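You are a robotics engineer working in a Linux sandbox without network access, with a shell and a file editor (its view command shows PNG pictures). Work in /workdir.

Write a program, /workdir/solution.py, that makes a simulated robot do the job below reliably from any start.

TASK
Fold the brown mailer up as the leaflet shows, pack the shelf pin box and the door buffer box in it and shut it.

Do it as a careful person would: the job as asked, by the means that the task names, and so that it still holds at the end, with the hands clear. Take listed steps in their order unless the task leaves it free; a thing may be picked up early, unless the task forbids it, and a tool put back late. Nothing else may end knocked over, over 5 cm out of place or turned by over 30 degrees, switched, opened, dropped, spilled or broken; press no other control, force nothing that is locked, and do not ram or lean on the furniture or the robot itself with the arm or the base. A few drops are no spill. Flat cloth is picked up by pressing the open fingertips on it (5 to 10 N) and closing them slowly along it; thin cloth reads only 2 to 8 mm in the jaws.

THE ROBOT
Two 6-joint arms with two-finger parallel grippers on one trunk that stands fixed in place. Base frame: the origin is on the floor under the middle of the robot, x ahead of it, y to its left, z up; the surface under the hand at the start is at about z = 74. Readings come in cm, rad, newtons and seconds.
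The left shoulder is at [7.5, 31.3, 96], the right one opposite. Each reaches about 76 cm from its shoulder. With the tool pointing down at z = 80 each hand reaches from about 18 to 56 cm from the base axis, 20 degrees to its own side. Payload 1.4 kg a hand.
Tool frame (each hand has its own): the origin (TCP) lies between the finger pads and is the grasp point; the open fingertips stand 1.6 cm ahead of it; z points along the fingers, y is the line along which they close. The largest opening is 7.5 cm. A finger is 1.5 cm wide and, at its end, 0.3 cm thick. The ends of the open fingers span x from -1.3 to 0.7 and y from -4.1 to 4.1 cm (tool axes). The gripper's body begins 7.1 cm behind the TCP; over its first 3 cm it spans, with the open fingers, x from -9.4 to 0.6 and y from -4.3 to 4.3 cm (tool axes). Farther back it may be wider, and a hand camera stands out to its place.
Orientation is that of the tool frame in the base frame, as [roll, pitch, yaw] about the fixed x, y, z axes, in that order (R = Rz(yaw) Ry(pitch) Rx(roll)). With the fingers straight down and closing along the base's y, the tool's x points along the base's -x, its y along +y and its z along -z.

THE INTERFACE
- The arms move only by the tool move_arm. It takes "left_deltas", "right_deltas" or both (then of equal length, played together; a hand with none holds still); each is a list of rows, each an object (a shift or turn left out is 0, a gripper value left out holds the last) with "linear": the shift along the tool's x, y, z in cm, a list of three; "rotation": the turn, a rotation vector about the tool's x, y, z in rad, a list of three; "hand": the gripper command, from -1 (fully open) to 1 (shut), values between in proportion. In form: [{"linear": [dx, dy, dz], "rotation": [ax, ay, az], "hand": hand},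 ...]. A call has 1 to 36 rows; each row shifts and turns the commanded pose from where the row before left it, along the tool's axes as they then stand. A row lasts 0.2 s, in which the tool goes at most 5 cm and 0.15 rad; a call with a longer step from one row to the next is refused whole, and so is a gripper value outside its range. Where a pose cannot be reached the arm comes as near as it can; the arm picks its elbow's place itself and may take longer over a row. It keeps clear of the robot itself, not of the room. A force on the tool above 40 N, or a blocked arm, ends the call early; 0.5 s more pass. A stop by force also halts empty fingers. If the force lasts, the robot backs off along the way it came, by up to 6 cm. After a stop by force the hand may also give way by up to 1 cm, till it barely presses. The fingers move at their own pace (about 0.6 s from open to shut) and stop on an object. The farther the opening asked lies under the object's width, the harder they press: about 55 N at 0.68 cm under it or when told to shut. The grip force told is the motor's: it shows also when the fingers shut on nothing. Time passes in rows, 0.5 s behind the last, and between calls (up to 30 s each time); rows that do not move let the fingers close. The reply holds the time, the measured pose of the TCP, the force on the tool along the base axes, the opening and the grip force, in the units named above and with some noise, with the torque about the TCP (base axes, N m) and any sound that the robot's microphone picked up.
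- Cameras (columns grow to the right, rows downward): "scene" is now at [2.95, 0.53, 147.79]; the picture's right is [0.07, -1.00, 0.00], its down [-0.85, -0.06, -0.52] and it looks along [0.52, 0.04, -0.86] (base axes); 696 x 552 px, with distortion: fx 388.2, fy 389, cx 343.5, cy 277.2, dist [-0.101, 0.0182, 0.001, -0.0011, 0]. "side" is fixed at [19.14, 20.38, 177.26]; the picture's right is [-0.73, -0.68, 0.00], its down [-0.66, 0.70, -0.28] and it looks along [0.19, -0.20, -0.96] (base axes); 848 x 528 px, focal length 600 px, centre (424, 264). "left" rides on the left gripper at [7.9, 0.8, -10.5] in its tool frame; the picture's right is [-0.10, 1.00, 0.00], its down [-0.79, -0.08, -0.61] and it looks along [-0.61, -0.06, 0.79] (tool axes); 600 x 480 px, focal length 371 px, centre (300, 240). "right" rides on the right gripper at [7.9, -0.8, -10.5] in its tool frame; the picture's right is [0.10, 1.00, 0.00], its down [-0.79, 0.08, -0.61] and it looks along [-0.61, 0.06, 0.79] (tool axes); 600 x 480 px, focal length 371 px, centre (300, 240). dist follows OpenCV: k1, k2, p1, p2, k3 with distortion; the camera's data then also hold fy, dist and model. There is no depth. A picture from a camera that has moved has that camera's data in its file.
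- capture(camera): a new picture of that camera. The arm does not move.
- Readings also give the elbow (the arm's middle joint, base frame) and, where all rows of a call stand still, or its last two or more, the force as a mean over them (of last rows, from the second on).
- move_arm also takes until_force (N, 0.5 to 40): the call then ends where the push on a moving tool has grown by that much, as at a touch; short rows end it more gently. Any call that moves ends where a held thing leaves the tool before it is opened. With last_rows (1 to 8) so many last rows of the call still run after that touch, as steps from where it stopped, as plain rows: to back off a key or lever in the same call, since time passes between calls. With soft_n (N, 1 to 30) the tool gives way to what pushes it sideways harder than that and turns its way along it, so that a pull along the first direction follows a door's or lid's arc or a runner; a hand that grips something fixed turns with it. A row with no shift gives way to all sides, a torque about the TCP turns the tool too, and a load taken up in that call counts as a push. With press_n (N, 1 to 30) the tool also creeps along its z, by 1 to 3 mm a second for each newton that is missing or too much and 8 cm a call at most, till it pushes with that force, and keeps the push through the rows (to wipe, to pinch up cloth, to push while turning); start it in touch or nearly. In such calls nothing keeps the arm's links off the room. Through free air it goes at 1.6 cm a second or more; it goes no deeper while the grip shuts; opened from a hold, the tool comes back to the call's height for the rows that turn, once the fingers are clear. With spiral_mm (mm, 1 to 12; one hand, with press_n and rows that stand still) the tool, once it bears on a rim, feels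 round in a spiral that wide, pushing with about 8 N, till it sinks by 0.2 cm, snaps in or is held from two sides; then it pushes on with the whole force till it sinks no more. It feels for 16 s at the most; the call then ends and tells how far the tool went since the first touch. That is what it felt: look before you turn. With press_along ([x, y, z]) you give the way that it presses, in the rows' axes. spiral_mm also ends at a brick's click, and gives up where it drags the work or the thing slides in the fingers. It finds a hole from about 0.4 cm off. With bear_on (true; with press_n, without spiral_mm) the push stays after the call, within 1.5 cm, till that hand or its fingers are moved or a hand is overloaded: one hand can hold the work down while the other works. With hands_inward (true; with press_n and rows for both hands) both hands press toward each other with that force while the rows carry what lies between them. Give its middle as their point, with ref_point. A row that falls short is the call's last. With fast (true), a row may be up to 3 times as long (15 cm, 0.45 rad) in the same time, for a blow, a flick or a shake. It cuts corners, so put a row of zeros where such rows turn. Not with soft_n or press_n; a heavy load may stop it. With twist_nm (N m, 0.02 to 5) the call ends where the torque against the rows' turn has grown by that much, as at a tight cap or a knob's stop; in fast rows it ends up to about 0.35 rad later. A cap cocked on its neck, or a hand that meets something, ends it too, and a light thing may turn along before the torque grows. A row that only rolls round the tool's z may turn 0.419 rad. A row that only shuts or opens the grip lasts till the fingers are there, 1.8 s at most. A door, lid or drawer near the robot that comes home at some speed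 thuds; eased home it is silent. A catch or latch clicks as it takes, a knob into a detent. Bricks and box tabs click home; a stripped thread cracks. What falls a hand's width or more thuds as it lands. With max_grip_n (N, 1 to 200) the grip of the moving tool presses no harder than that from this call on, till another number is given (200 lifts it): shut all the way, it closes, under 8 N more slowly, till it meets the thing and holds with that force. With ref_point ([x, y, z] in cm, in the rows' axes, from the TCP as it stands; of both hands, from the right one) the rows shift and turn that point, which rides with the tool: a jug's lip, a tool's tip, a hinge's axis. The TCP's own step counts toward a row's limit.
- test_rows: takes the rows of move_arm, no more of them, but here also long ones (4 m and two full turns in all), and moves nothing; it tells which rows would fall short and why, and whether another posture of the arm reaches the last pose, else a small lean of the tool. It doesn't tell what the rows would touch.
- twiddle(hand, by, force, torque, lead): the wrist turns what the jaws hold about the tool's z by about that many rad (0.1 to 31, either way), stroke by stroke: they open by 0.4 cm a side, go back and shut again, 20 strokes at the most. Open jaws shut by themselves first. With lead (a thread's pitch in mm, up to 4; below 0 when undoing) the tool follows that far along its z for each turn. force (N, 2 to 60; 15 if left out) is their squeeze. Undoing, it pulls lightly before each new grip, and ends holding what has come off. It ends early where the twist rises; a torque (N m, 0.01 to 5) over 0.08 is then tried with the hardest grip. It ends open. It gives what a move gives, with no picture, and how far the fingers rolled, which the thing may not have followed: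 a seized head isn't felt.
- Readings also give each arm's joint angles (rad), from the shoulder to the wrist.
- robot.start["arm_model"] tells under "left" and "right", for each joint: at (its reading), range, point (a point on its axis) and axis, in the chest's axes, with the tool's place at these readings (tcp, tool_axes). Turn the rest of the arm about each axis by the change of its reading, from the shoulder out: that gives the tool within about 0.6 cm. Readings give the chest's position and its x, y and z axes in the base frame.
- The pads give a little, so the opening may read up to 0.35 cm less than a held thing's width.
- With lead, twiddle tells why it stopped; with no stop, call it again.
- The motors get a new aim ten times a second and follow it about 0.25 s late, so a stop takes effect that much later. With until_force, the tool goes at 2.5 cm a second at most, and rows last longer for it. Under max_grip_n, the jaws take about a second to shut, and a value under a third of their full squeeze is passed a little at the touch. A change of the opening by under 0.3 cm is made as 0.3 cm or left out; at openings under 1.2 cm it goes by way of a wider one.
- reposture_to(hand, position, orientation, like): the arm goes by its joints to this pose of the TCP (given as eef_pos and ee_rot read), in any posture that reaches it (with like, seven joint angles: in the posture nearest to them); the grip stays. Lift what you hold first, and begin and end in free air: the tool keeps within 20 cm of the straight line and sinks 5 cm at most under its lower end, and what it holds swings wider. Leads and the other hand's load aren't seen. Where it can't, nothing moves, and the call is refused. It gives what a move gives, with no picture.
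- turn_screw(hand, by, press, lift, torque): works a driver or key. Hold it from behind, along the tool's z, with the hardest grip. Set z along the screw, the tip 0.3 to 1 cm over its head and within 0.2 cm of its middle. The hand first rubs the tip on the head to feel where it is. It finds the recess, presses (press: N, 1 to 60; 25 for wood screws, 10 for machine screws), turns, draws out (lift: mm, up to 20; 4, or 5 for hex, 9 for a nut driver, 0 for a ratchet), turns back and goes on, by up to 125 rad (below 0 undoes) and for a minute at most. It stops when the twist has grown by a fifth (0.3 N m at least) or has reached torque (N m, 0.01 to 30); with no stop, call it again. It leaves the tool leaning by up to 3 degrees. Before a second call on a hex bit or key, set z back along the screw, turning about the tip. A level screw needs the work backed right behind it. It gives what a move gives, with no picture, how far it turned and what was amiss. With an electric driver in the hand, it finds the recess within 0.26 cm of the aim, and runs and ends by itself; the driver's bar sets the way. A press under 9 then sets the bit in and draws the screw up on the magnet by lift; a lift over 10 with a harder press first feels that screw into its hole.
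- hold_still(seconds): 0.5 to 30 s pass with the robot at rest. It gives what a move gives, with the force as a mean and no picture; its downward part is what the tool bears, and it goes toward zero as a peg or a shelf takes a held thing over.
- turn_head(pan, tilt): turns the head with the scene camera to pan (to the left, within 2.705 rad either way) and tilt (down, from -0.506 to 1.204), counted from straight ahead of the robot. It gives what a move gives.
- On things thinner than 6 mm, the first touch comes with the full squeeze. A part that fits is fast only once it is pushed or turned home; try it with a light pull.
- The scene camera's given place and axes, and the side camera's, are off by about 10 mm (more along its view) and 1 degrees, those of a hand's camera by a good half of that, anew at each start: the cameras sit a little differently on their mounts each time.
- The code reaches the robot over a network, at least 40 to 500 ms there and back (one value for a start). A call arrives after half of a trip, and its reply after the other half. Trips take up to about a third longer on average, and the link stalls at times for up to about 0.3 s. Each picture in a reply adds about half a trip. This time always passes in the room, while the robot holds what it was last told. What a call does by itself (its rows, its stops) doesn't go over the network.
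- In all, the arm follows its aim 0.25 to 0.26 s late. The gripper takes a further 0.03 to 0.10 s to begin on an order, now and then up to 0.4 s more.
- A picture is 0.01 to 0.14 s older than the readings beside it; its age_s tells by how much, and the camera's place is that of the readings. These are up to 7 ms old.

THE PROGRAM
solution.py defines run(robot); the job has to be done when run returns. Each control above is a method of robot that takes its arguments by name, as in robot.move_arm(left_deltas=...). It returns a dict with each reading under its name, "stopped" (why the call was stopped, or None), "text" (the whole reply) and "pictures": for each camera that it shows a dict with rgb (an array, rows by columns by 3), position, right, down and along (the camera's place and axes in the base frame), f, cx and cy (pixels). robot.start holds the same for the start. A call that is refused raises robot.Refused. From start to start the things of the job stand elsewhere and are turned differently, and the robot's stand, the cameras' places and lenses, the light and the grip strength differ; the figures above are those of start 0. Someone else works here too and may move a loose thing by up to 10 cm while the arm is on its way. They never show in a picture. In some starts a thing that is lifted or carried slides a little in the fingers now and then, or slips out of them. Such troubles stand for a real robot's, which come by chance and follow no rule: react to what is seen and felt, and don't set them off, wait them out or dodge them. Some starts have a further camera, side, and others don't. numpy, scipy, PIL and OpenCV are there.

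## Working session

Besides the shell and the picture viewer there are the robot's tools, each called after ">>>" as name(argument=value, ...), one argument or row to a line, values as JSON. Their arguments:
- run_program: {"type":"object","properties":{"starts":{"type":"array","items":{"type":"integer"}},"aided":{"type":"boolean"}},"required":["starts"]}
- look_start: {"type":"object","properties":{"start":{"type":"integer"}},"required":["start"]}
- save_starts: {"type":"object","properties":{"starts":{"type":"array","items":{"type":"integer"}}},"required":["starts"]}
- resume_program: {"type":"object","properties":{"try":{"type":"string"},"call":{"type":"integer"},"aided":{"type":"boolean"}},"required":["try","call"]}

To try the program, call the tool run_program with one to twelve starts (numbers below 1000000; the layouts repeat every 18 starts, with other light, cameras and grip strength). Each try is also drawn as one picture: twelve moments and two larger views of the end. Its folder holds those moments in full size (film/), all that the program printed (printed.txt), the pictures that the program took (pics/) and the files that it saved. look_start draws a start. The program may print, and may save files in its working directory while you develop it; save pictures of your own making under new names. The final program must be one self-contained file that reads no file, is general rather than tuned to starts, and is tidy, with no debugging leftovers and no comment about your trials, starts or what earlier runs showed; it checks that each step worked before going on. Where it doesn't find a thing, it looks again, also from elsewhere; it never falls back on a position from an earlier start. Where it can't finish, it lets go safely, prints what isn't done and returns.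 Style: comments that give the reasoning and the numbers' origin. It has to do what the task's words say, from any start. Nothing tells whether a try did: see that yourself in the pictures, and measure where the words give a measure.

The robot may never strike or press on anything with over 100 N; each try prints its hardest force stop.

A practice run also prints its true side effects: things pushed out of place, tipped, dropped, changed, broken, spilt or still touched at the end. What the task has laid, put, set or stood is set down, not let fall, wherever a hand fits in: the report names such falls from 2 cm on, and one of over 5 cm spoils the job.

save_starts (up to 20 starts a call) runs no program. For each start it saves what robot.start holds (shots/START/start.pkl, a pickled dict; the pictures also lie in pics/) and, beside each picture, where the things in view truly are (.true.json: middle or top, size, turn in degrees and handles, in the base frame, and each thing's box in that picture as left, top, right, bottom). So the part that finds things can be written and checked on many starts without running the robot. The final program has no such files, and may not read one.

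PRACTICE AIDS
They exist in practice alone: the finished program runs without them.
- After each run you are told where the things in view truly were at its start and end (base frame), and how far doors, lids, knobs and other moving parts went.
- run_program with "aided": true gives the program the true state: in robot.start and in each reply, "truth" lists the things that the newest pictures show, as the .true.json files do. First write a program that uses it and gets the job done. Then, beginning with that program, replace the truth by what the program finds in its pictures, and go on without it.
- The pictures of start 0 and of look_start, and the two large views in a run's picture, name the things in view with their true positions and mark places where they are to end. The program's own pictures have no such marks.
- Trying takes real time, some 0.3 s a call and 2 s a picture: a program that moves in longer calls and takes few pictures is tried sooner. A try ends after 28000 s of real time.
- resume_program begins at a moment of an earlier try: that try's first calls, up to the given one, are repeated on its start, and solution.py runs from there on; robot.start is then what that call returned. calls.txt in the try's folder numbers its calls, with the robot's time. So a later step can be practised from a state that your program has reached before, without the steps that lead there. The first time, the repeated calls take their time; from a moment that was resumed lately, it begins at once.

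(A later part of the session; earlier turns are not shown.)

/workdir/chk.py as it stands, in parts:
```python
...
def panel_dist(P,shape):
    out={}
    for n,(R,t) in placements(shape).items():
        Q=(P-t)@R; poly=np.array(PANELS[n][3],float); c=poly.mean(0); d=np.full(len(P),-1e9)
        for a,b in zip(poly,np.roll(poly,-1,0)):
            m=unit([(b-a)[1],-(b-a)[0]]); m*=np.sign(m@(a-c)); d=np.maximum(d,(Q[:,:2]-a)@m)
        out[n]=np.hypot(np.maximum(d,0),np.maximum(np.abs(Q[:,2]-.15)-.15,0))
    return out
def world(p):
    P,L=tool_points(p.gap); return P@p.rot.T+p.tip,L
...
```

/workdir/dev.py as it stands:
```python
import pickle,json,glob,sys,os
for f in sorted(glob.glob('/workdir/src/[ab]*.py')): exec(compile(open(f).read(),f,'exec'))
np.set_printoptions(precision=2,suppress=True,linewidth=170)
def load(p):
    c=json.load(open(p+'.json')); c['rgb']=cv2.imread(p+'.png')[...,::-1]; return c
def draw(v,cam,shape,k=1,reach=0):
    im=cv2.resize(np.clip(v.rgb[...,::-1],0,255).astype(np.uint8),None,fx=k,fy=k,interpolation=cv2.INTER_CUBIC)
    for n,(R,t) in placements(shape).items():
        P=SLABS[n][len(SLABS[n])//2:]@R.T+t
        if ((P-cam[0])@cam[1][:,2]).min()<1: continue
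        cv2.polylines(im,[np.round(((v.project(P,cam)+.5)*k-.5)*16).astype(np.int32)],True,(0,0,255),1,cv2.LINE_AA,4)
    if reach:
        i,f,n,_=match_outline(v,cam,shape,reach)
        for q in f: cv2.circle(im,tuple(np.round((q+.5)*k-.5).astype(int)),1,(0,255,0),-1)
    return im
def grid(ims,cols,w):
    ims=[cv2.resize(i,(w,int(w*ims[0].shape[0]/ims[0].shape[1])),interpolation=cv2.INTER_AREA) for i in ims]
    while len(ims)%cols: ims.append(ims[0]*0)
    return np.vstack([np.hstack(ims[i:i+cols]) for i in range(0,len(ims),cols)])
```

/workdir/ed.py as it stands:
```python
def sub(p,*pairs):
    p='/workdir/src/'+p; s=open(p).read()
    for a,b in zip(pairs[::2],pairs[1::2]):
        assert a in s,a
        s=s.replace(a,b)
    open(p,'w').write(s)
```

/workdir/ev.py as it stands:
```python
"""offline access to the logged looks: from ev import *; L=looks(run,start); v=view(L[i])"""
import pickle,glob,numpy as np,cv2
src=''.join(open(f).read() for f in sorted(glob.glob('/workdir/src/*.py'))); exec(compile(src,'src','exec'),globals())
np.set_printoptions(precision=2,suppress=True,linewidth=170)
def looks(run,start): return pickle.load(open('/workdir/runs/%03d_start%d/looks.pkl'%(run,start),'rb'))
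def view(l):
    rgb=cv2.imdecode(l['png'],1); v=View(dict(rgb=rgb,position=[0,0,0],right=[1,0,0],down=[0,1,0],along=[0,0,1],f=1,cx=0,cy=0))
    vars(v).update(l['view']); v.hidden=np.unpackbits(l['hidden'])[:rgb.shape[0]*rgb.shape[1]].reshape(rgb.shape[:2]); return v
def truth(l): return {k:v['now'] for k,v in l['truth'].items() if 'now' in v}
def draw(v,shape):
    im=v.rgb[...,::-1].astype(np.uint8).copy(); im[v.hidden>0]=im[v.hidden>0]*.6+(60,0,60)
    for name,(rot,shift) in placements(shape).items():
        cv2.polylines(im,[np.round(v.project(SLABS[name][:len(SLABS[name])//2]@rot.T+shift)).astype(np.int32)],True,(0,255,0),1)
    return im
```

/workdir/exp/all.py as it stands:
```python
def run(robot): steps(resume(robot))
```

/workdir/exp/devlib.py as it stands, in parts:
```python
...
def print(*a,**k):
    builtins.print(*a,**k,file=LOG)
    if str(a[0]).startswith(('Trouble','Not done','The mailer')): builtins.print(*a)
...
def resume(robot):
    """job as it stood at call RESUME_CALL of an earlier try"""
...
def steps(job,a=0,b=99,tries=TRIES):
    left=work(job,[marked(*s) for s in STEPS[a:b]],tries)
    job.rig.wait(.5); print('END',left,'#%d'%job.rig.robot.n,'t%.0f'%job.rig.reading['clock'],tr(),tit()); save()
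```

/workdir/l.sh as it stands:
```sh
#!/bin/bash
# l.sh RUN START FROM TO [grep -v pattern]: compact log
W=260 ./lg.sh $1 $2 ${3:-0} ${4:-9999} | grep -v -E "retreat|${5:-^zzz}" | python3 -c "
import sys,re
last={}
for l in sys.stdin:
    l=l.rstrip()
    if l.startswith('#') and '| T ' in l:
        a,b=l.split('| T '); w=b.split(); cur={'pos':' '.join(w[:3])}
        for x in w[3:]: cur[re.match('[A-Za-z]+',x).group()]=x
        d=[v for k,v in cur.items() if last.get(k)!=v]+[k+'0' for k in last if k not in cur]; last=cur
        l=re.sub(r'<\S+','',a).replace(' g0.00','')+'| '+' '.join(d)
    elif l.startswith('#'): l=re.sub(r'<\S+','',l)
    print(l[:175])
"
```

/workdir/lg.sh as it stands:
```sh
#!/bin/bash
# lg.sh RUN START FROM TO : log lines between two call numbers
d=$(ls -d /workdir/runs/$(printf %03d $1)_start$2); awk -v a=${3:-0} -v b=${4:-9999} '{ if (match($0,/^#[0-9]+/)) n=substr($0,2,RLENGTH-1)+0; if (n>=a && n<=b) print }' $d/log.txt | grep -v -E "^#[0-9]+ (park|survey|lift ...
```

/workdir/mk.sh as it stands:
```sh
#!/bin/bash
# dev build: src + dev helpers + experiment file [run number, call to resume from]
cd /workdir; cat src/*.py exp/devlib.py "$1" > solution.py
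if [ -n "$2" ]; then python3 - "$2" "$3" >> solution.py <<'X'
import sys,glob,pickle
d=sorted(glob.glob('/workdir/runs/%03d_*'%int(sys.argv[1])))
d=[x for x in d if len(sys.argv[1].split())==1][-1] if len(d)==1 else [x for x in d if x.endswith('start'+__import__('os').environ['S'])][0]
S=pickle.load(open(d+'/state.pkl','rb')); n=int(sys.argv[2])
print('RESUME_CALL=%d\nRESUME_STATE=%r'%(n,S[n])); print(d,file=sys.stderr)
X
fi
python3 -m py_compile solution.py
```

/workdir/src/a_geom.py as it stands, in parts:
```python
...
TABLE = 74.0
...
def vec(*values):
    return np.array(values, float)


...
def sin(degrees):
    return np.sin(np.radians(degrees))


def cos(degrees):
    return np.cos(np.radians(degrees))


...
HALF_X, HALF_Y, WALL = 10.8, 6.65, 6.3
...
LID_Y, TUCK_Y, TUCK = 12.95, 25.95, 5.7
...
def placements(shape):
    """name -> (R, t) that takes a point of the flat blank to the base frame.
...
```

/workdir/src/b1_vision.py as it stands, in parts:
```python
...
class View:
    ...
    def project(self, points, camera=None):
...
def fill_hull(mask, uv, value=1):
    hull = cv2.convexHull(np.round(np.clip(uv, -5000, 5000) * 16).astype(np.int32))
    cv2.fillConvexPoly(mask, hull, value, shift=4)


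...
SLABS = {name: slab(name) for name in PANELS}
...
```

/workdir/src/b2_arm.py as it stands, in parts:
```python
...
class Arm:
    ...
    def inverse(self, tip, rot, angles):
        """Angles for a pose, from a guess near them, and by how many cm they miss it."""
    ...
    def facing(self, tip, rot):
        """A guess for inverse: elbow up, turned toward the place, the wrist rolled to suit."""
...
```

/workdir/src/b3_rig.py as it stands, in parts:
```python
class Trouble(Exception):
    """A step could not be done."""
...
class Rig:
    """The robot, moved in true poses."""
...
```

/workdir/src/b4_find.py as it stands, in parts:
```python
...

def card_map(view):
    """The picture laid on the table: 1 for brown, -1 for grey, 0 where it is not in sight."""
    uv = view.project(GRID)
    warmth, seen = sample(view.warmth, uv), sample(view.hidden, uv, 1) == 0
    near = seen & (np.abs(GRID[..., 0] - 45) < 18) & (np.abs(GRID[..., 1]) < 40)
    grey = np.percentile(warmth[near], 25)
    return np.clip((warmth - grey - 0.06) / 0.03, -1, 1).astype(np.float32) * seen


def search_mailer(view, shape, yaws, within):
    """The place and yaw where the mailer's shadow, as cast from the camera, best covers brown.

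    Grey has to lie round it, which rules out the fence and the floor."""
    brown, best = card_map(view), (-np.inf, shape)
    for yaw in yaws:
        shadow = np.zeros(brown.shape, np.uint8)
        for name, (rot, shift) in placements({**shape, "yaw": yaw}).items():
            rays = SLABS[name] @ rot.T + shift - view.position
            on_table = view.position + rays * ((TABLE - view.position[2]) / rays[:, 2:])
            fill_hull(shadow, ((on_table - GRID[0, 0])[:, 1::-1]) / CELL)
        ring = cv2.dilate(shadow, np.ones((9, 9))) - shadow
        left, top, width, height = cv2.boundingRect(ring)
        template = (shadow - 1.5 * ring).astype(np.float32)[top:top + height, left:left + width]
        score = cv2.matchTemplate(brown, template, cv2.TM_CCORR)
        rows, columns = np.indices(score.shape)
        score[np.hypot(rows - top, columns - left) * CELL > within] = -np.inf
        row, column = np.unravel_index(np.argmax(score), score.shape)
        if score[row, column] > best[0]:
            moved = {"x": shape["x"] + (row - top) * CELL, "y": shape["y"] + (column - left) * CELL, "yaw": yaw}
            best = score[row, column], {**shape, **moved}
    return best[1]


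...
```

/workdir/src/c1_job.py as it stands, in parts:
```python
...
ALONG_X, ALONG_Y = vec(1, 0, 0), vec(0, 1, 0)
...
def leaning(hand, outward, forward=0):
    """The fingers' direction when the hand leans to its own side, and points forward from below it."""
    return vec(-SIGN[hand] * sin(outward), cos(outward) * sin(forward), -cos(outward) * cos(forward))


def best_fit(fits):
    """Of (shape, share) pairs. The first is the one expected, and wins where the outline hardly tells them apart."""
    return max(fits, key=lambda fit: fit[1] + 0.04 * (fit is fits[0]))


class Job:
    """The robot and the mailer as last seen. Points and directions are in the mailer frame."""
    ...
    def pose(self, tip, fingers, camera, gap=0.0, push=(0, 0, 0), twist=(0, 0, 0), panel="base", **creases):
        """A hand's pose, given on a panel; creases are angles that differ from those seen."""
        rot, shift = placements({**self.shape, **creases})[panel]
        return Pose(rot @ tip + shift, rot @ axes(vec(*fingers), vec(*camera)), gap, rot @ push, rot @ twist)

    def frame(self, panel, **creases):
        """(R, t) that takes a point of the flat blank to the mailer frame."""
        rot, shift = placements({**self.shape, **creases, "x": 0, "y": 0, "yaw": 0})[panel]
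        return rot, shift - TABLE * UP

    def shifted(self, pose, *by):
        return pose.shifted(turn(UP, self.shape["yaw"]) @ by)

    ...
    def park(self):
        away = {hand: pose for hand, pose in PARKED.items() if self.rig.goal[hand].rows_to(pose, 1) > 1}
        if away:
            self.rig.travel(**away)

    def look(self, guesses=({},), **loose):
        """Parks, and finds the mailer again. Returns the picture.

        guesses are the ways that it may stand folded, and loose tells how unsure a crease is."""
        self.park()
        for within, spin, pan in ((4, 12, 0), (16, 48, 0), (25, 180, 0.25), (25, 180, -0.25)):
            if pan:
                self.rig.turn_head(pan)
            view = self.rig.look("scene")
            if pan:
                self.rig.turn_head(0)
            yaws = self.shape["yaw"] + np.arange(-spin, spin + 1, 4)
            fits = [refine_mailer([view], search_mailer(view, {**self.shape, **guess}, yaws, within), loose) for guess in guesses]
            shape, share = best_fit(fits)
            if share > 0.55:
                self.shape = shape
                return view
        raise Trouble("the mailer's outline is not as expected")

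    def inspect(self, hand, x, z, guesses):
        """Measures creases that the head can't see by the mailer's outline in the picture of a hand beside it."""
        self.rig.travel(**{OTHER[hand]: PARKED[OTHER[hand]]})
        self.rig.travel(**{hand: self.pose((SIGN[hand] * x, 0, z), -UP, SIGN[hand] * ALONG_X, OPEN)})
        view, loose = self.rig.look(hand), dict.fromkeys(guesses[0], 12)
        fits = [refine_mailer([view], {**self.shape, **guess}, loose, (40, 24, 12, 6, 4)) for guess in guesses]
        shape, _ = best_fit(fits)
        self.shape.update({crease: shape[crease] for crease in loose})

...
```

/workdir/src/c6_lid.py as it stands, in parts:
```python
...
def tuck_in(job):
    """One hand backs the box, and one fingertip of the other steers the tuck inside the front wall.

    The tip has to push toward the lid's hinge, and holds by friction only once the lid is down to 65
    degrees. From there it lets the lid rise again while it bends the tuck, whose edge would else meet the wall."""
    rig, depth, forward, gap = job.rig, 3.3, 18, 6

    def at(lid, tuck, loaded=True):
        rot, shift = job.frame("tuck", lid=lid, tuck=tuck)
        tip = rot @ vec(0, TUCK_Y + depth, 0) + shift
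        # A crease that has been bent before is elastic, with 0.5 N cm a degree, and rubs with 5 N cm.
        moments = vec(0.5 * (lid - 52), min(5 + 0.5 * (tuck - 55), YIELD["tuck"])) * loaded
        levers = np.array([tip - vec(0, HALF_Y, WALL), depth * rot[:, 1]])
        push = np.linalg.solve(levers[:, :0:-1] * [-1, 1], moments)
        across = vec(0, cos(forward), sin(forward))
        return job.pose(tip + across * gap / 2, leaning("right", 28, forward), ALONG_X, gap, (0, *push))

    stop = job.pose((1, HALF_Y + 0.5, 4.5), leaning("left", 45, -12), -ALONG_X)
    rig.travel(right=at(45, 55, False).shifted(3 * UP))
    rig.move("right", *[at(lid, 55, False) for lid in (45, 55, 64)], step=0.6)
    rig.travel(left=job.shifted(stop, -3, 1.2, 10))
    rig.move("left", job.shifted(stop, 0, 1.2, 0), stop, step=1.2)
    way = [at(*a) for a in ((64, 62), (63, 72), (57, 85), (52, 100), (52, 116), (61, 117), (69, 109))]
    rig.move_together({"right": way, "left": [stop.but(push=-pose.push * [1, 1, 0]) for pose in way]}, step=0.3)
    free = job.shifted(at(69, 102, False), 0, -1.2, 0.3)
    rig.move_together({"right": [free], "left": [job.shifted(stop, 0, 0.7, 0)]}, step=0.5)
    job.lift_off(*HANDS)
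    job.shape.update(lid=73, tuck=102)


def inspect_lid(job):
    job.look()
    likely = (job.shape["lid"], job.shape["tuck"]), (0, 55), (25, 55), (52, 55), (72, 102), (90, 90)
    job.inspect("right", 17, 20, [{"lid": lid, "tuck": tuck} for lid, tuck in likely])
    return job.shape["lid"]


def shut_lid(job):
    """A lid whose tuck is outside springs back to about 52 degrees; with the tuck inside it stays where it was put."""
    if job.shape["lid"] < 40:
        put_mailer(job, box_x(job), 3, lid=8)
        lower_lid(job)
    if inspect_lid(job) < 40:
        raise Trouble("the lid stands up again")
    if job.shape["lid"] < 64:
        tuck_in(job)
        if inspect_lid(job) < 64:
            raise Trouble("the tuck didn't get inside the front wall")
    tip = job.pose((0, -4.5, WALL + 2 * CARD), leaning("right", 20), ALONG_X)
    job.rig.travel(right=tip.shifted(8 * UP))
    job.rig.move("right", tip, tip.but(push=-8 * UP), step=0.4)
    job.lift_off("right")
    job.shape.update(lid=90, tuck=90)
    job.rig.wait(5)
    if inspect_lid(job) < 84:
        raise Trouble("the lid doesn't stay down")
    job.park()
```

```bash
cd /workdir && python3 - <<'E'
from ed import sub
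sub('c1_job.py','''def best_fit(fits):
    """Of (shape, share) pairs. The first is the one expected, and wins where the outline hardly tells them apart."""
    return max(fits, key=lambda fit: fit[1] + 0.04 * (fit is fits[0]))
''','''def best_fit(view, fits):
    """Of (shape, share) pairs. The first is the one expected, and wins where the picture hardly tells them apart."""
    return max(fits, key=lambda fit: card_covered(view, fit[0]) + 100 * fit[1] + 8 * (fit is fits[0]))
''','''        self.park()
        for within, spin, pan in ((4, 12, 0), (16, 48, 0), (25, 180, 0.25), (25, 180, -0.25)):
''','''        self.park()
        found, enough = None, 0.42      # a right fit has some 0.7 of its outline on an edge
        for within, spin, pan in ((4, 12, 0), (16, 48, 0), (25, 180, 0.25), (25, 180, -0.25)):
''','''            shape, share = best_fit(fits)
            if share > 0.55:
                self.shape = shape
                return view
        raise Trouble("the mailer's outline is not as expected")
''','''            shape, share = best_fit(view, fits)
            if share > enough:
                found, enough = (shape, view), share + 0.03
            if share > 0.58:
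                break
        if not found:
            raise Trouble("the mailer's outline is not as expected")
        self.shape, view = found
        return view
''','''        shape, _ = best_fit(fits)
''','''        # A fit that has run far from its guess has caught on some other edge.
        near = [fit for fit, guess in zip(fits, guesses) if all(abs(fit[0][c] - guess[c]) < 25 for c in guess)]
        shape, _ = best_fit(view, near or fits)
''')
sub('b4_find.py','''def search_mailer(view''','''def card_covered(view, shape):
    """How much more brown than grey the mailer, as modelled, covers in a picture; in cm2 of table."""
    mask, seen = np.zeros(view.warmth.shape, np.uint8), view.hidden == 0
    for name, (rot, shift) in placements(shape).items():
        fill_hull(mask, view.project(SLABS[name] @ rot.T + shift))
    brown = brownness(view.warmth, np.percentile(view.warmth[seen], 15))
    return np.sum(brown * mask * seen) * ((view.position[2] - TABLE) / view.focal[0]) ** 2


def search_mailer(view''','''def card_map(view):
    """The picture laid on the table: 1 for brown, -1 for grey, 0 where it is not in sight."""''','''def brownness(warmth, grey):
    """1 for brown and -1 for grey; card is warmer than the table by 0.1 or more."""
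    return np.clip((warmth - grey - 0.06) / 0.03, -1, 1).astype(np.float32)


def card_map(view):
    """The picture's brownness laid on the table, and 0 where that is not in sight."""''','''    grey = np.percentile(warmth[near], 25)
    return np.clip((warmth - grey - 0.06) / 0.03, -1, 1).astype(np.float32) * seen''','''    return brownness(warmth, np.percentile(warmth[near], 25)) * seen''')
E
cat > t_reach.py <<'E'
from ev import *
import pickle,chk,itertools
ST=chk.ST
class F: start=ST
rig=Rig(F()); job=Job(rig)
def marg(h,p):
    a=rig.arms[h]; q,m=a.inverse(p.tip,p.rot,a.facing(p.tip,p.rot)); mm=np.degrees(np.minimum(q-a.limits[0],a.limits[1]-q)); return mm.min()-m*3,mm.argmin()+1
for lean,fw in ((45,-12),(45,-5),(50,-5),(50,0),(55,-8),(55,-12)):
  for appr in ((-3,1.2,10),(-8,1.2,6),(-8,1.2,3),(0,0,0)):
    w=(99,)
    for x,y,yaw in itertools.product((39,41.5,43.5),(-2.5,0,2.5),(-98,-90,-82)):
        job.shape=dict(x=x,y=y,yaw=yaw)
        stop=job.pose((1,HALF_Y+.5,4.5),leaning('left',lean,fw),-ALONG_X)
        w=min(w,(*marg('left',job.shifted(stop,*appr)),x,y,yaw))
    print(lean,fw,appr,np.round(w,1))
E
python3 t_reach.py; cat chk.py | head -60
```

```text
45 -12 (-3, 1.2, 10) [ -8.4   4.   43.5  -2.5 -98. ]
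45 -12 (-8, 1.2, 6) [ -4.9   4.   43.5  -2.5 -98. ]
45 -12 (-8, 1.2, 3) [ -4.3   4.   43.5  -2.5 -98. ]
45 -12 (0, 0, 0) [  6.2   3.   43.5  -2.5 -98. ]
45 -5 (-3, 1.2, 10) [  0.5   4.   43.5  -2.5 -98. ]
45 -5 (-8, 1.2, 6) [ 12.3   4.   43.5   2.5 -98. ]
45 -5 (-8, 1.2, 3) [ 18.6   4.   43.5   2.5 -98. ]
45 -5 (0, 0, 0) [ 35.1   4.   43.5  -2.5 -98. ]
50 -5 (-3, 1.2, 10) [  7.9   4.   43.5  -2.5 -98. ]
50 -5 (-8, 1.2, 6) [ 14.2   4.   43.5   2.5 -98. ]
50 -5 (-8, 1.2, 3) [ 20.    4.   43.5   2.5 -98. ]
50 -5 (0, 0, 0) [ 38.7   5.   43.5   2.5 -98. ]
50 0 (-3, 1.2, 10) [ 25.1   4.   43.5   2.5 -98. ]
50 0 (-8, 1.2, 6) [ 25.8   4.   43.5   2.5 -98. ]
50 0 (-8, 1.2, 3) [ 31.1   4.   43.5   2.5 -98. ]
50 0 (0, 0, 0) [ 40.    5.   43.5   2.5 -98. ]
55 -8 (-3, 1.2, 10) [  7.5   4.   43.5   2.5 -98. ]
55 -8 (-8, 1.2, 6) [  7.2   4.   43.5   2.5 -98. ]
55 -8 (-8, 1.2, 3) [ 13.3   4.   43.5   2.5 -98. ]
55 -8 (0, 0, 0) [ 33.1   5.   43.5   2.5 -98. ]
55 -12 (-3, 1.2, 10) [ -4.3   4.   43.5  -2.5 -98. ]
55 -12 (-8, 1.2, 6) [ -2.6   4.   43.5  -2.5 -98. ]
55 -12 (-8, 1.2, 3) [ -4.4   4.   43.5   2.5 -98. ]
55 -12 (0, 0, 0) [ 29.    4.   43.5   2.5 -98. ]
from dev import *
ST=pickle.load(open('/workdir/shots/0/start.pkl','rb'))
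ARMS={h:Arm(ST['arm_model'][h],vec(0,0,95.98)) for h in HANDS}
def tool_points(gap):
    P=[];L=[]
    for s in (-1,1):
        for b in np.arange(0,8.8,.5):
            t=np.interp(b,[0,3.1,4.9,7.6,8.8],[.3,.8,1.5,2.7,2.7])
            for x in np.linspace(.6,-.6-.93*min(b,7.6),2+int(b)):
                for y in (0,t): P.append((x,s*(gap/2+y),-b));L.append('tip' if b<2.6 else 'finger')
    for x in np.linspace(-9.5,.5,6):
        for y in np.linspace(-4.8,4.8,6):
            for z in (-8.7,-11.7): P.append((x,y,z));L.append('body')
    for z in np.arange(-13,-29,-2.5):
        for a in range(0,360,45): P.append((-4.5+4*cos(a),4*sin(a),z));L.append('wrist')
    for t in np.linspace(0,1,5):
        for y in (-1.8,1.8):
            for z in (-10.8,-13.5): P.append((t*9.4,y,z));L.append('cam')
    return np.array(P),np.array(L)
def panel_dist(P,shape):
    out={}
    for n,(R,t) in placements(shape).items():
        Q=(P-t)@R; poly=np.array(PANELS[n][3],float); c=poly.mean(0); d=np.full(len(P),-1e9)
        for a,b in zip(poly,np.roll(poly,-1,0)):
            m=unit([(b-a)[1],-(b-a)[0]]); m*=np.sign(m@(a-c)); d=np.maximum(d,(Q[:,:2]-a)@m)
        out[n]=np.hypot(np.maximum(d,0),np.maximum(np.abs(Q[:,2]-.15)-.15,0))
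    return out
def world(p):
    P,L=tool_points(p.gap); return P@p.rot.T+p.tip,L
def check(hand,p,shape=None,other=None,tag='',skip=(),quiet=False):
    a=ARMS[hand]; q,miss=a.inverse(p.tip,p.rot,a.facing(p.tip,p.rot))
    m=np.degrees(np.minimum(q-a.limits[0],a.limits[1]-q)); P,L=world(p); far=L!='tip'
    plat=np.linalg.norm(np.maximum(np.c_[P[:,0]-16.5,np.abs(P[:,1])-42,P[:,2]-89.5],0),axis=1).min()
    s='%s miss%.1f q%s marg j%d:%.0f tab %.1f plat %.1f'%(tag,miss,np.round(np.degrees(q)).astype(int),np.argmin(m)+1,m.min(),P[far,2].min()-74,plat)
    if shape:
        D=panel_dist(P[far],shape); w=sorted((d.min(),n,L[far][d.argmin()]) for n,d in D.items() if n not in skip)[:2]
        s+=' | '+', '.join('%s/%s %.1f'%(n,l,d) for d,n,l in w)
    if other is not None:
        O,_=world(other); s+=' | hands %.1f'%np.linalg.norm(P[:,None]-O[None],axis=2).min()
    if not quiet: print(s)
    return miss,m.min()
```

```bash
cd /workdir && python3 - <<'E'
from ed import sub
sub('c6_lid.py','''job.pose((1, HALF_Y + 0.5, 4.5), leaning("left", 45, -12), -ALONG_X)''','''job.pose((1, HALF_Y + 0.65, 4.5), leaning("left", 50, -4), -ALONG_X)''',
'''job.shifted(stop, -3, 1.2, 10)''','''job.shifted(stop, -4, 1.2, 9)''','''inspect_lid(job) < 84''','''inspect_lid(job) < 82''')
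E
./mk.sh exp/all.py; python3 dry.py 2; python3 dry.py 2 v | grep -E "crease_front|crease_wing|crease_tuck|tuck_in" | cut -c1-220
```

```text
2 park:776<survey:53 marg 4.4 lj4
2 curl_wing:1113<<genexpr>:1147<take_wing:1147 hands 6.3 
2 scoop_wing:1124<take_wing:1149<fold_back_wall:1168 hands 6.8 
2 fold_back_wall:1187 card 0.5 lbody/lid
2 sweep:1240<sweep_front_wall:1247<fold_front_wall:1267 hands 4.2 
2 sweep:1240<sweep_front_wall:1248<fold_front_wall:1267 hands 4.2 
2 sweep:1240<sweep_front_wall:1250<fold_front_wall:1267 hands 3.6 
2 sweep:1240<sweep_front_wall:1253<fold_front_wall:1267 hands 3.7 
2 lift_off:822<sweep_front_wall:1254<fold_front_wall:1267 hands 4.2 
2 fold_front_wall:1269 hands 3.2 
2 sweep_ear:1298<fold_ears:1311 hands 6.9 
2 right_front_wall:1340<fold_side:1455 hands 6.6 
2 right_front_wall:1341<fold_side:1455 hands 6.6 
2 right_front_wall:1342<fold_side:1455 hands 6.9 
2 lift_off:822<right_front_wall:1343<fold_side:1455 hands 6.5 
2 crease_wing:1558 hands 5.4 
2 crease_tuck:1584 card 0.0 rbody/tuck | hands 5.7 
2 lower_lid:1608<shut_lid:1655 card 0.1 rbody/tuck
2 lower_lid:1610<shut_lid:1655 card 0.2 rbody/tuck
2 tuck_in:1635<shut_lid:1659 card 0.3 lbody/lid | hands 6.1 
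2 tuck_in:1637<shut_lid:1659 card 0.3 lbody/lid | hands 2.8 
2 tuck_in:1639<shut_lid:1659 card 0.5 lbody/lid | hands 5.1 
2 lift_off:822<tuck_in:1640<shut_lid:1659 card 0.8 lbody/lid | hands 6.6 
2 dry ok, about 789 s
2 press:815<crease_front_wall:1200<fold_back_wall:1192 marg 40.8 lj4 | tab 16.2 lcam | plat 11.0 l | leaf 24.5 l | card 13.5 lbody/left back ear | fing 11.6 l/front | hands 15.0 
2 press:816<crease_front_wall:1200<fold_back_wall:1192 marg 55.0 lj3 | tab 8.4 lcam | plat 10.9 l | leaf 24.0 l | card 8.2 lcam/left inner | fing 3.8 l/front | hands 19.0 
2 press:817<crease_front_wall:1200<fold_back_wall:1192 marg 54.5 lj3 | tab 7.2 lcam | plat 10.9 l | leaf 23.3 l | card 7.0 lcam/left inner | fing 2.6 l/front | hands 19.0 
2 crease_front_wall:1209<fold_back_wall:1192 marg 33.3 rj3 | tab 14.9 rcam | plat 11.6 r | leaf 13.7 r | card 9.2 rbody/right wing | fing 6.5 r/right wing | hands 15.6 
2 crease_front_wall:1211<fold_back_wall:1192 marg 38.0 rj3 | tab 14.6 rcam | plat 12.7 r | leaf 12.6 r | card 8.3 rbody/right wing | fing 5.8 r/right wing | hands 15.5 
2 crease_front_wall:1213<fold_back_wall:1192 marg 34.4 rj4 | tab 14.6 rcam | plat 23.4 r | leaf 12.6 r | card 8.3 rbody/right wing | fing 4.4 r/right wing | hands 17.5 
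2 lift_off:822<crease_front_wall:1214<fold_back_wall:1192 marg 53.0 lj4 | tab 7.2 lcam | plat 10.9 l | leaf 23.3 l | card 7.0 lcam/left inner | fing 2.6 l/front | hands 18.9 
2 hold_by_front:954<crease_wing:1553 marg 9.1 rj4 | tab 24.2 rcam | plat 11.6 r | card 17.9 rcam/front | fing 16.8 r/right wing | hands 49.9  | leaf 31.5 r
2 pinch:835<hold_by_front:955<crease_wing:1553 marg 39.6 rj4 | tab 12.2 rcam | plat 13.1 r | leaf 25.4 r | card 9.6 rbody/front | fing 5.4 r/front | hands 49.7 
2 pinch:836<hold_by_front:955<crease_wing:1553 marg 48.1 rj3 | tab 6.7 rcam | plat 13.0 r | leaf 22.1 r | card 4.2 rbody/front | fing 0.6 r/right inner | hands 47.9 
2 hold_by_front:956<crease_wing:1553 marg 48.2 rj3 | tab 6.7 rcam | plat 13.1 r | leaf 23.7 r | card 4.2 rbody/front | fing 0.0 r/front | hands 47.9 
2 pinch:835<crease_wing:1555 marg 9.9 lj4 | tab 13.5 lcam | plat 11.9 l | card 10.4 lbody/left wing | fing 5.7 l/left wing | hands 23.2  | leaf 14.1 l
2 pinch:836<crease_wing:1555 marg 30.5 lj5 | tab 11.0 lcam | plat 24.9 l | leaf 11.8 l | card 6.0 lbody/left wing | fing 1.9 l/left wing | hands 20.3 
2 crease_wing:1558 marg 21.2 lj3 | tab 8.7 lcam | plat 10.3 l | leaf 13.7 l | card 4.9 lcam/left front ear | fing 1.2 l/left wing | hands 5.4 
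2 let_go:842<crease_wing:1559 marg 34.4 lj3 | tab 12.2 lcam | plat 12.6 l | leaf 21.7 l | card 6.6 lcam/front | fing 9.2 l/left rim | hands 14.9 
2 let_go:843<crease_wing:1559 marg 26.2 lj3 | tab 13.2 lcam | plat 6.9 l | leaf 23.5 l | card 8.2 lcam/front | fing 10.2 l/left rim | hands 15.2 
2 crease_wing:1562 marg 25.2 lj6 | tab 11.9 lcam | plat 8.3 l | leaf 16.2 l | card 9.6 lbody/left wing | fing 4.5 l/left wing | hands 17.6 
2 crease_wing:1563 marg 27.0 lj6 | tab 11.9 lcam | plat 25.3 l | leaf 16.2 l | card 3.9 lbody/tuck | fing 0.0 l/left wing | hands 14.1 
2 crease_wing:1564 marg 30.4 lj5 | tab 11.9 lcam | plat 25.4 l | leaf 17.2 l | card 1.8 lbody/tuck | fing 0.0 l/left wing | hands 12.6 
2 shut:483<crease_wing:1565 marg 31.2 lj5 | tab 11.9 lcam | plat 26.3 l | leaf 17.0 l | card 1.9 lbody/tuck | fing 0.0 l/left wing | hands 13.6 
2 crease_wing:1568 marg 27.9 lj6 | tab 11.9 lcam | plat 25.7 l | leaf 17.4 l | card 1.8 lbody/tuck | fing 0.0 l/left wing | hands 12.5 
2 let_go:842<crease_wing:1570 marg 48.2 rj3 | tab 6.7 rcam | plat 13.1 r | leaf 22.5 r | card 4.2 rbody/front | fing 0.0 r/front | hands 21.5 
2 let_go:843<crease_wing:1570 marg 48.1 rj3 | tab 8.3 rcam | plat 13.1 r | leaf 23.4 r | card 5.7 rbody/front | fing 1.0 r/right rim | hands 22.9 
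2 park:776<put_mailer:973<crease_wing:1552 marg 6.6 lj4 | tab 13.4 lcam | plat 10.7 r | leaf 17.6 l | card 6.2 rbody/right wing | fing 4.4 r/right wing | hands 32.3 
2 hold_by_front:954<crease_wing:1553 marg 9.1 lj4 | tab 24.2 lcam | plat 11.6 l | card 11.3 lbody/tuck | fing 9.1 l/left wing | hands 49.9  | leaf 31.5 l
2 pinch:835<hold_by_front:955<crease_wing:1553 marg 39.6 lj4 | tab 12.2 lcam | plat 13.1 l | leaf 25.4 l | card 4.8 lbody/left wing | fing 3.6 l/left wing | hands 49.7 
2 pinch:836<hold_by_front:955<crease_wing:1553 marg 48.1 lj3 | tab 6.7 lcam | plat 13.0 l | leaf 22.1 l | card 3.1 lbody/left wing | fing 0.6 l/left inner | hands 47.9 
2 hold_by_front:956<crease_wing:1553 marg 48.2 lj3 | tab 6.7 lcam | plat 13.1 l | leaf 23.7 l | card 3.1 lbody/left wing | fing 0.0 l/front | hands 47.9 
2 pinch:835<crease_wing:1555 marg 12.1 rj4 | tab 14.8 rcam | plat 11.1 r | card 9.3 rbody/right wing | fing 5.0 r/right wing | hands 19.8  | leaf 21.7 r
2 pinch:836<crease_wing:1555 marg 42.8 rj5 | tab 12.2 rcam | plat 18.6 r | leaf 18.6 r | card 5.0 rbody/right wing | fing 2.3 r/right wing | hands 16.7 
2 crease_wing:1558 marg 25.9 rj3 | tab 10.2 rcam | plat 10.8 r | leaf 21.0 r | card 2.0 rbody/tuck | fing 0.7 r/right wing | hands 4.9 
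2 let_go:842<crease_wing:1559 marg 34.4 rj3 | tab 12.2 rcam | plat 12.6 r | leaf 21.7 r | card 6.4 rbody/right wing | fing 2.0 r/right wing | hands 14.9 
2 let_go:843<crease_wing:1559 marg 26.2 rj3 | tab 13.2 rcam | plat 6.9 r | leaf 23.5 r | card 8.1 rbody/right wing | fing 3.7 r/right wing | hands 15.2 
2 crease_wing:1562 marg 25.3 rj6 | tab 11.9 rcam | plat 8.3 r | leaf 16.2 r | card 9.6 rbody/right wing | fing 4.5 r/right wing | hands 17.6 
2 crease_wing:1563 marg 27.0 rj6 | tab 11.9 rcam | plat 25.3 r | leaf 16.2 r | card 3.9 rbody/tuck | fing 0.0 r/right wing | hands 14.1 
2 crease_wing:1564 marg 30.4 rj5 | tab 11.9 rcam | plat 25.4 r | leaf 17.2 r | card 1.8 rbody/tuck | fing 0.0 r/right wing | hands 12.6 
2 shut:483<crease_wing:1565 marg 31.3 rj5 | tab 11.9 rcam | plat 26.3 r | leaf 17.0 r | card 1.9 rbody/tuck | fing 0.0 r/right wing | hands 13.6 
2 crease_wing:1568 marg 27.9 rj6 | tab 11.9 rcam | plat 25.7 r | leaf 17.4 r | card 1.8 rbody/tuck | fing 0.0 r/right wing | hands 12.5 
2 let_go:842<crease_wing:1570 marg 48.2 lj3 | tab 6.7 lcam | plat 13.1 l | leaf 22.5 l | card 3.1 lbody/left wing | fing 0.0 l/front | hands 21.5 
2 let_go:843<crease_wing:1570 marg 48.1 lj3 | tab 8.3 lcam | plat 13.1 l | leaf 23.4 l | card 3.1 lbody/left wing | fing 1.0 l/left rim | hands 22.9 
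2 park:776<put_mailer:973<crease_tuck:1580 marg 6.6 lj4 | tab 13.4 rcam | plat 10.7 r | leaf 17.6 r | card 7.3 lbody/tuck | fing 5.0 l/left wing | hands 32.3 
2 hold_by_front:954<crease_tuck:1581 marg 9.1 lj4 | tab 24.2 lcam | plat 11.6 l | card 11.3 lbody/tuck | fing 9.1 l/left wing | hands 49.9  | leaf 31.5 l
2 pinch:835<hold_by_front:955<crease_tuck:1581 marg 39.6 lj4 | tab 12.2 lcam | plat 13.1 l | leaf 25.4 l | card 4.8 lbody/left wing | fing 3.6 l/left wing | hands 49.7 
2 pinch:836<hold_by_front:955<crease_tuck:1581 marg 48.1 lj3 | tab 6.7 lcam | plat 13.0 l | leaf 22.1 l | card 3.1 lbody/left wing | fing 0.6 l/left inner | hands 47.9 
2 hold_by_front:956<crease_tuck:1581 marg 48.2 lj3 | tab 6.7 lcam | plat 13.1 l | leaf 23.7 l | card 3.1 lbody/left wing | fing 0.0 l/front | hands 47.9 
2 pinch:835<crease_tuck:1583 marg 7.9 rj4 | tab 32.3 rcam | plat 12.2 r | card 10.8 rbody/tuck | fing 5.7 r/tuck | hands 16.1  | leaf 26.1 r
2 pinch:836<crease_tuck:1583 marg 26.3 rj4 | tab 28.0 rcam | plat 26.9 r | leaf 22.5 r | card 5.9 rbody/tuck | fing 2.3 r/tuck | hands 12.6 
2 crease_tuck:1584 marg 32.5 rj3 | tab 16.0 rbody | plat 12.3 r | leaf 15.8 r | card 0.0 rbody/tuck | fing 0.0 r/tuck | hands 5.7 
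2 let_go:842<crease_tuck:1586 marg 48.2 lj3 | tab 6.7 lcam | plat 13.1 l | leaf 22.5 l | card 3.1 lbody/left wing | fing 0.0 l/front | hands 7.4 
2 let_go:843<crease_tuck:1586 marg 48.1 lj3 | tab 8.3 lcam | plat 13.1 l | leaf 23.4 l | card 3.1 lbody/left wing | fing 1.0 l/left rim | hands 7.5 
2 crease_tuck:1588 marg 23.7 rj3 | tab 18.0 rbody | plat 8.3 r | leaf 26.7 r | card 7.4 rbody/right wing | fing 4.6 r/right wing | hands 10.4 
2 let_go:842<crease_tuck:1589 marg 36.2 rj3 | tab 20.5 rbody | plat 14.0 r | leaf 26.4 r | card 7.4 rbody/right wing | fing 3.7 r/right wing | hands 10.4 
2 let_go:843<crease_tuck:1589 marg 30.5 rj3 | tab 21.6 rbody | plat 13.3 r | leaf 28.7 r | card 9.4 rbody/right wing | fing 5.3 r/right wing | hands 11.5 
2 tuck_in:1632<shut_lid:1659 marg 17.0 rj4 | tab 23.5 rcam | plat 16.3 r | leaf 25.5 r | card 6.6 rcam/right wing | fing 4.4 r/right wing | hands 37.1 
2 tuck_in:1633<shut_lid:1659 marg 56.0 rj4 | tab 15.9 rcam | plat 11.5 r | leaf 25.3 r | card 3.6 rcam/right wing | fing 0.0 r/tuck | hands 37.1 
2 tuck_in:1634<shut_lid:1659 marg 9.0 lj4 | tab 13.1 lcam | plat 12.4 l | card 6.9 lcam/back | fing 7.3 l/lid | hands 8.9  | leaf 16.0 l
2 tuck_in:1635<shut_lid:1659 marg 40.7 lj5 | tab 4.1 lcam | plat 27.4 l | leaf 11.1 l | card 0.3 lbody/lid | fing 0.0 l/back | hands 6.1 
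2 tuck_in:1637<shut_lid:1659 marg 42.4 lj5 | tab 4.1 lcam | plat 11.6 r | leaf 11.6 l | card 0.3 lbody/lid | fing 0.0 l/back | hands 2.8 
2 tuck_in:1639<shut_lid:1659 marg 42.2 lj5 | tab 4.1 lcam | plat 11.4 r | leaf 11.0 l | card 0.5 lbody/lid | fing 0.0 r/lid | hands 5.1 
2 lift_off:822<tuck_in:1640<shut_lid:1659 marg 42.2 lj5 | tab 4.1 lcam | plat 11.4 r | leaf 11.0 l | card 0.8 lbody/lid | fing 0.0 r/lid | hands 6.6 
```

```bash
cd /workdir && cat > t_reach.py <<'E'
from ev import *
import pickle,chk,itertools
ST=chk.ST
class F: start=ST
rig=Rig(F()); job=Job(rig)
def marg(h,p):
    a=rig.arms[h]; q,m=a.inverse(p.tip,p.rot,a.facing(p.tip,p.rot)); mm=np.degrees(np.minimum(q-a.limits[0],a.limits[1]-q)); return mm.min()-m*3,mm.argmin()+1
def at(lid,tuck,lean,depth=3.3,forward=18,gap=6):
    rot, shift = job.frame("tuck", lid=lid, tuck=tuck)
    tip = rot @ vec(0, TUCK_Y + depth, 0) + shift
    across = vec(0, cos(forward), sin(forward))
    return job.pose(tip + across * gap / 2, leaning("right", lean, forward), ALONG_X, gap)
base=dict(back=90,front=90,lid=52,tuck=55)
for lean,fw,sx,rl in ((45,-12,1,28),(50,-4,1,28),(50,-8,1,28),(55,-8,1,28),(55,-8,0,28),(52,-8,0,28),(52,-8,0,32),(55,-10,0,28),(55,-8,0,32)):
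    o=[]
    for appr in ((-4,1.2,9),(-8,1.2,4),(-6,1.2,6),(0,0,9)):
      w=(99,)
      for x,y,yaw in itertools.product((39,41.5,43.5),(-2.5,0,2.5),(-98,-90,-82)):
        job.shape=dict(x=x,y=y,yaw=yaw,**base)
        stop=job.pose((sx,HALF_Y+.6,4.5),leaning('left',lean,fw),-ALONG_X)
        w=min(w,(*marg('left',job.shifted(stop,*appr)),x,y,yaw))
      o.append(round(w[0]))
    A,L=chk.world(stop)
    d=min(np.linalg.norm(A[:,None]-chk.world(at(*a,rl))[0][None],axis=2).min() for a in ((64, 62), (63, 72), (57, 85), (52, 100), (52, 116), (61, 117), (69, 109)))
    far=(L!='tip')&(L!='finger'); D=chk.panel_dist(A[far],job.shape)
    print(lean,fw,sx,rl,o,'hands %.1f'%d,'lid %.1f'%D['lid'].min(),'tab %.1f'%(A[far,2].min()-74))
E
python3 t_reach.py
```

```text
45 -12 1 28 [-11, -5, -6, -8] hands 3.5 lid 1.8 tab 5.1
50 -4 1 28 [16, 20, 20, 26] hands 2.3 lid 0.3 tab 4.1
50 -8 1 28 [-2, 9, 6, 10] hands 2.9 lid 0.8 tab 4.0
55 -8 1 28 [7, 11, 11, 22] hands 3.1 lid 0.2 tab 2.8
55 -8 0 28 [6, 8, 9, 20] hands 3.5 lid 0.2 tab 2.8
52 -8 0 28 [1, 8, 7, 17] hands 3.3 lid 0.6 tab 3.5
52 -8 0 32 [1, 8, 7, 17] hands 3.4 lid 0.6 tab 3.5
55 -10 0 28 [-7, 1, 1, 15] hands 3.8 lid 0.5 tab 2.7
55 -8 0 32 [6, 8, 9, 20] hands 3.6 lid 0.2 tab 2.8
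```

```bash
cd /workdir && python3 - <<'E'
from ed import sub
sub('c6_lid.py','''job.pose((1, HALF_Y + 0.65, 4.5), leaning("left", 50, -4), -ALONG_X)''','''job.pose((0, HALF_Y + 0.55, 4.5), leaning("left", 51, -8), -ALONG_X)''',
'''job.shifted(stop, -4, 1.2, 9)''','''job.shifted(stop, -2, 1.2, 6)''','''tip = rot @ vec(0, TUCK_Y + depth, 0) + shift''','''tip = rot @ vec(0.6, TUCK_Y + depth, 0) + shift''',
'''levers = np.array([tip - vec(0, HALF_Y, WALL), depth * rot[:, 1]])''','''levers = np.array([tip - vec(0, HALF_Y, WALL), depth * rot[:, 1]])''')
E
sed -i 's/^for lean,fw,sx,rl in .*/for lean,fw,sx,rl in ((51,-8,0,28),):/; s/for appr in .*/for appr in ((-2,1.2,6),(-1,1.2,7),(0,1.2,0)):/; s/vec(0, TUCK_Y + depth/vec(0.6, TUCK_Y + depth/' t_reach.py; python3 t_reach.py; ./mk.sh exp/all.py; python3 dry.py 2 | tail -6; cat > exp/k.py <<'E'
def run(robot): steps(resume(robot),14,15,2)
E
```

```text
51 -8 0 28 [10, 11, 28] hands 3.4 lid 0.7 tab 3.7
2 lower_lid:1608<shut_lid:1655 card 0.1 rbody/tuck
2 lower_lid:1610<shut_lid:1655 card 0.2 rbody/tuck
2 tuck_in:1635<shut_lid:1659 card 0.7 lbody/lid
2 tuck_in:1637<shut_lid:1659 card 0.7 lbody/lid | hands 4.0 
2 tuck_in:1639<shut_lid:1659 card 0.8 lbody/lid | hands 6.3 
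2 dry ok, about 788 s
```

```bash
cd /workdir && S=5 ./mk.sh exp/k.py 66 338
```

```text
/workdir/runs/066_start5
```

>>> resume_program(
  try="066_start5",
  call=338,
  aided=true,
)

```text
start 5: the program ran to its end; ended at 1034 s after 37 calls; force stops 0; side effects: none; picture: runs/067_start5/film.png
truly, at the start (base frame, cm): brown mailer middle [35.8, 5.3, 74.1], turned -87.0 degrees; shelf pin box middle [39.7, 41.1, 74.9], turned -25.0 degrees; brown mailer inside top [36.2, 5.3, 74.3], turned -87.0 degrees; door buffer box middle [41.5, -30.8, 74.9], turned -19.0 degrees; brown mailer right outer wall middle [36.4, -8.7, 74.1], turned to 0.0 degrees (shut 90.0, open 0.0); brown mailer right front ear middle [26.7, -8.6, 74.1], turned to -0.0 degrees (shut 90.0, open 0.0); brown mailer right wall top middle [36.6, -12.2, 74.1], turned to 0.0 degrees (shut 90.0, open 0.0); brown mailer right inner wall middle [36.7, -15.6, 74.1], turned to 0.0 degrees (shut 90.0, open 0.0); brown mailer right back ear middle [46.0, -7.7, 74.1], turned to 0.0 degrees (shut 90.0, open 0.0); brown mailer front wall middle [26.0, 4.8, 74.1], turned to 0.0 degrees (shut 90.0, open 0.0); brown mailer left wall top middle [34.9, 22.8, 74.1], turned to 0.0 degrees (shut 90.0, open 0.0); brown mailer left inner wall middle [34.8, 26.2, 74.1], turned to 0.0 degrees (shut 90.0, open 0.0); brown mailer left outer wall middle [35.1, 19.3, 74.1], turned to 0.0 degrees (shut 90.0, open 0.0); brown mailer back wall middle [45.6, 5.7, 74.1], turned to -0.0 degrees (shut 90.0, open 0.0); brown mailer left front ear middle [25.5, 18.3, 74.1], turned to -0.0 degrees (shut 90.0, open 0.0); brown mailer left back ear middle [44.8, 19.2, 74.1], turned to 0.0 degrees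 (shut 90.0, open 0.0)
truly, at the end (base frame, cm): brown mailer middle [41.5, 0.7, 74.1], turned -88.0 degrees; shelf pin box middle [41.5, 5.2, 75.2], turned -89.0 degrees; brown mailer inside top [41.9, 0.7, 74.3], turned -88.0 degrees; door buffer box middle [41.6, -4.1, 75.2], turned 91.0 degrees
truly, parts that move: brown mailer right outer wall turns from 90 (shut) to 0 (open) degrees: 0 at the start, 0 to 90.4 on the way, 89.6 at the end; brown mailer right front ear turns from 90 (shut) to 0 (open) degrees: -0 at the start, -21 to 144.3 on the way, 89.6 at the end; brown mailer right wall top turns from 90 (shut) to 0 (open) degrees: 0 at the start, -0.1 to 97.5 on the way, 89.5 at the end; brown mailer right inner wall turns from 90 (shut) to 0 (open) degrees: 0 at the start, 0 to 110.1 on the way, 89.8 at the end; brown mailer right back ear turns from 90 (shut) to 0 (open) degrees: 0 at the start, -18.3 to 139.7 on the way, 89.6 at the end; brown mailer front wall turns from 90 (shut) to 0 (open) degrees: 0 at the start, 0 to 143.9 on the way, 89.5 at the end; brown mailer left wall top turns from 90 (shut) to 0 (open) degrees: 0 at the start, -0.1 to 98.2 on the way, 89.8 at the end; brown mailer left inner wall turns from 90 (shut) to 0 (open) degrees: 0 at the start, 0 to 108.9 on the way, 89.5 at the end
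```

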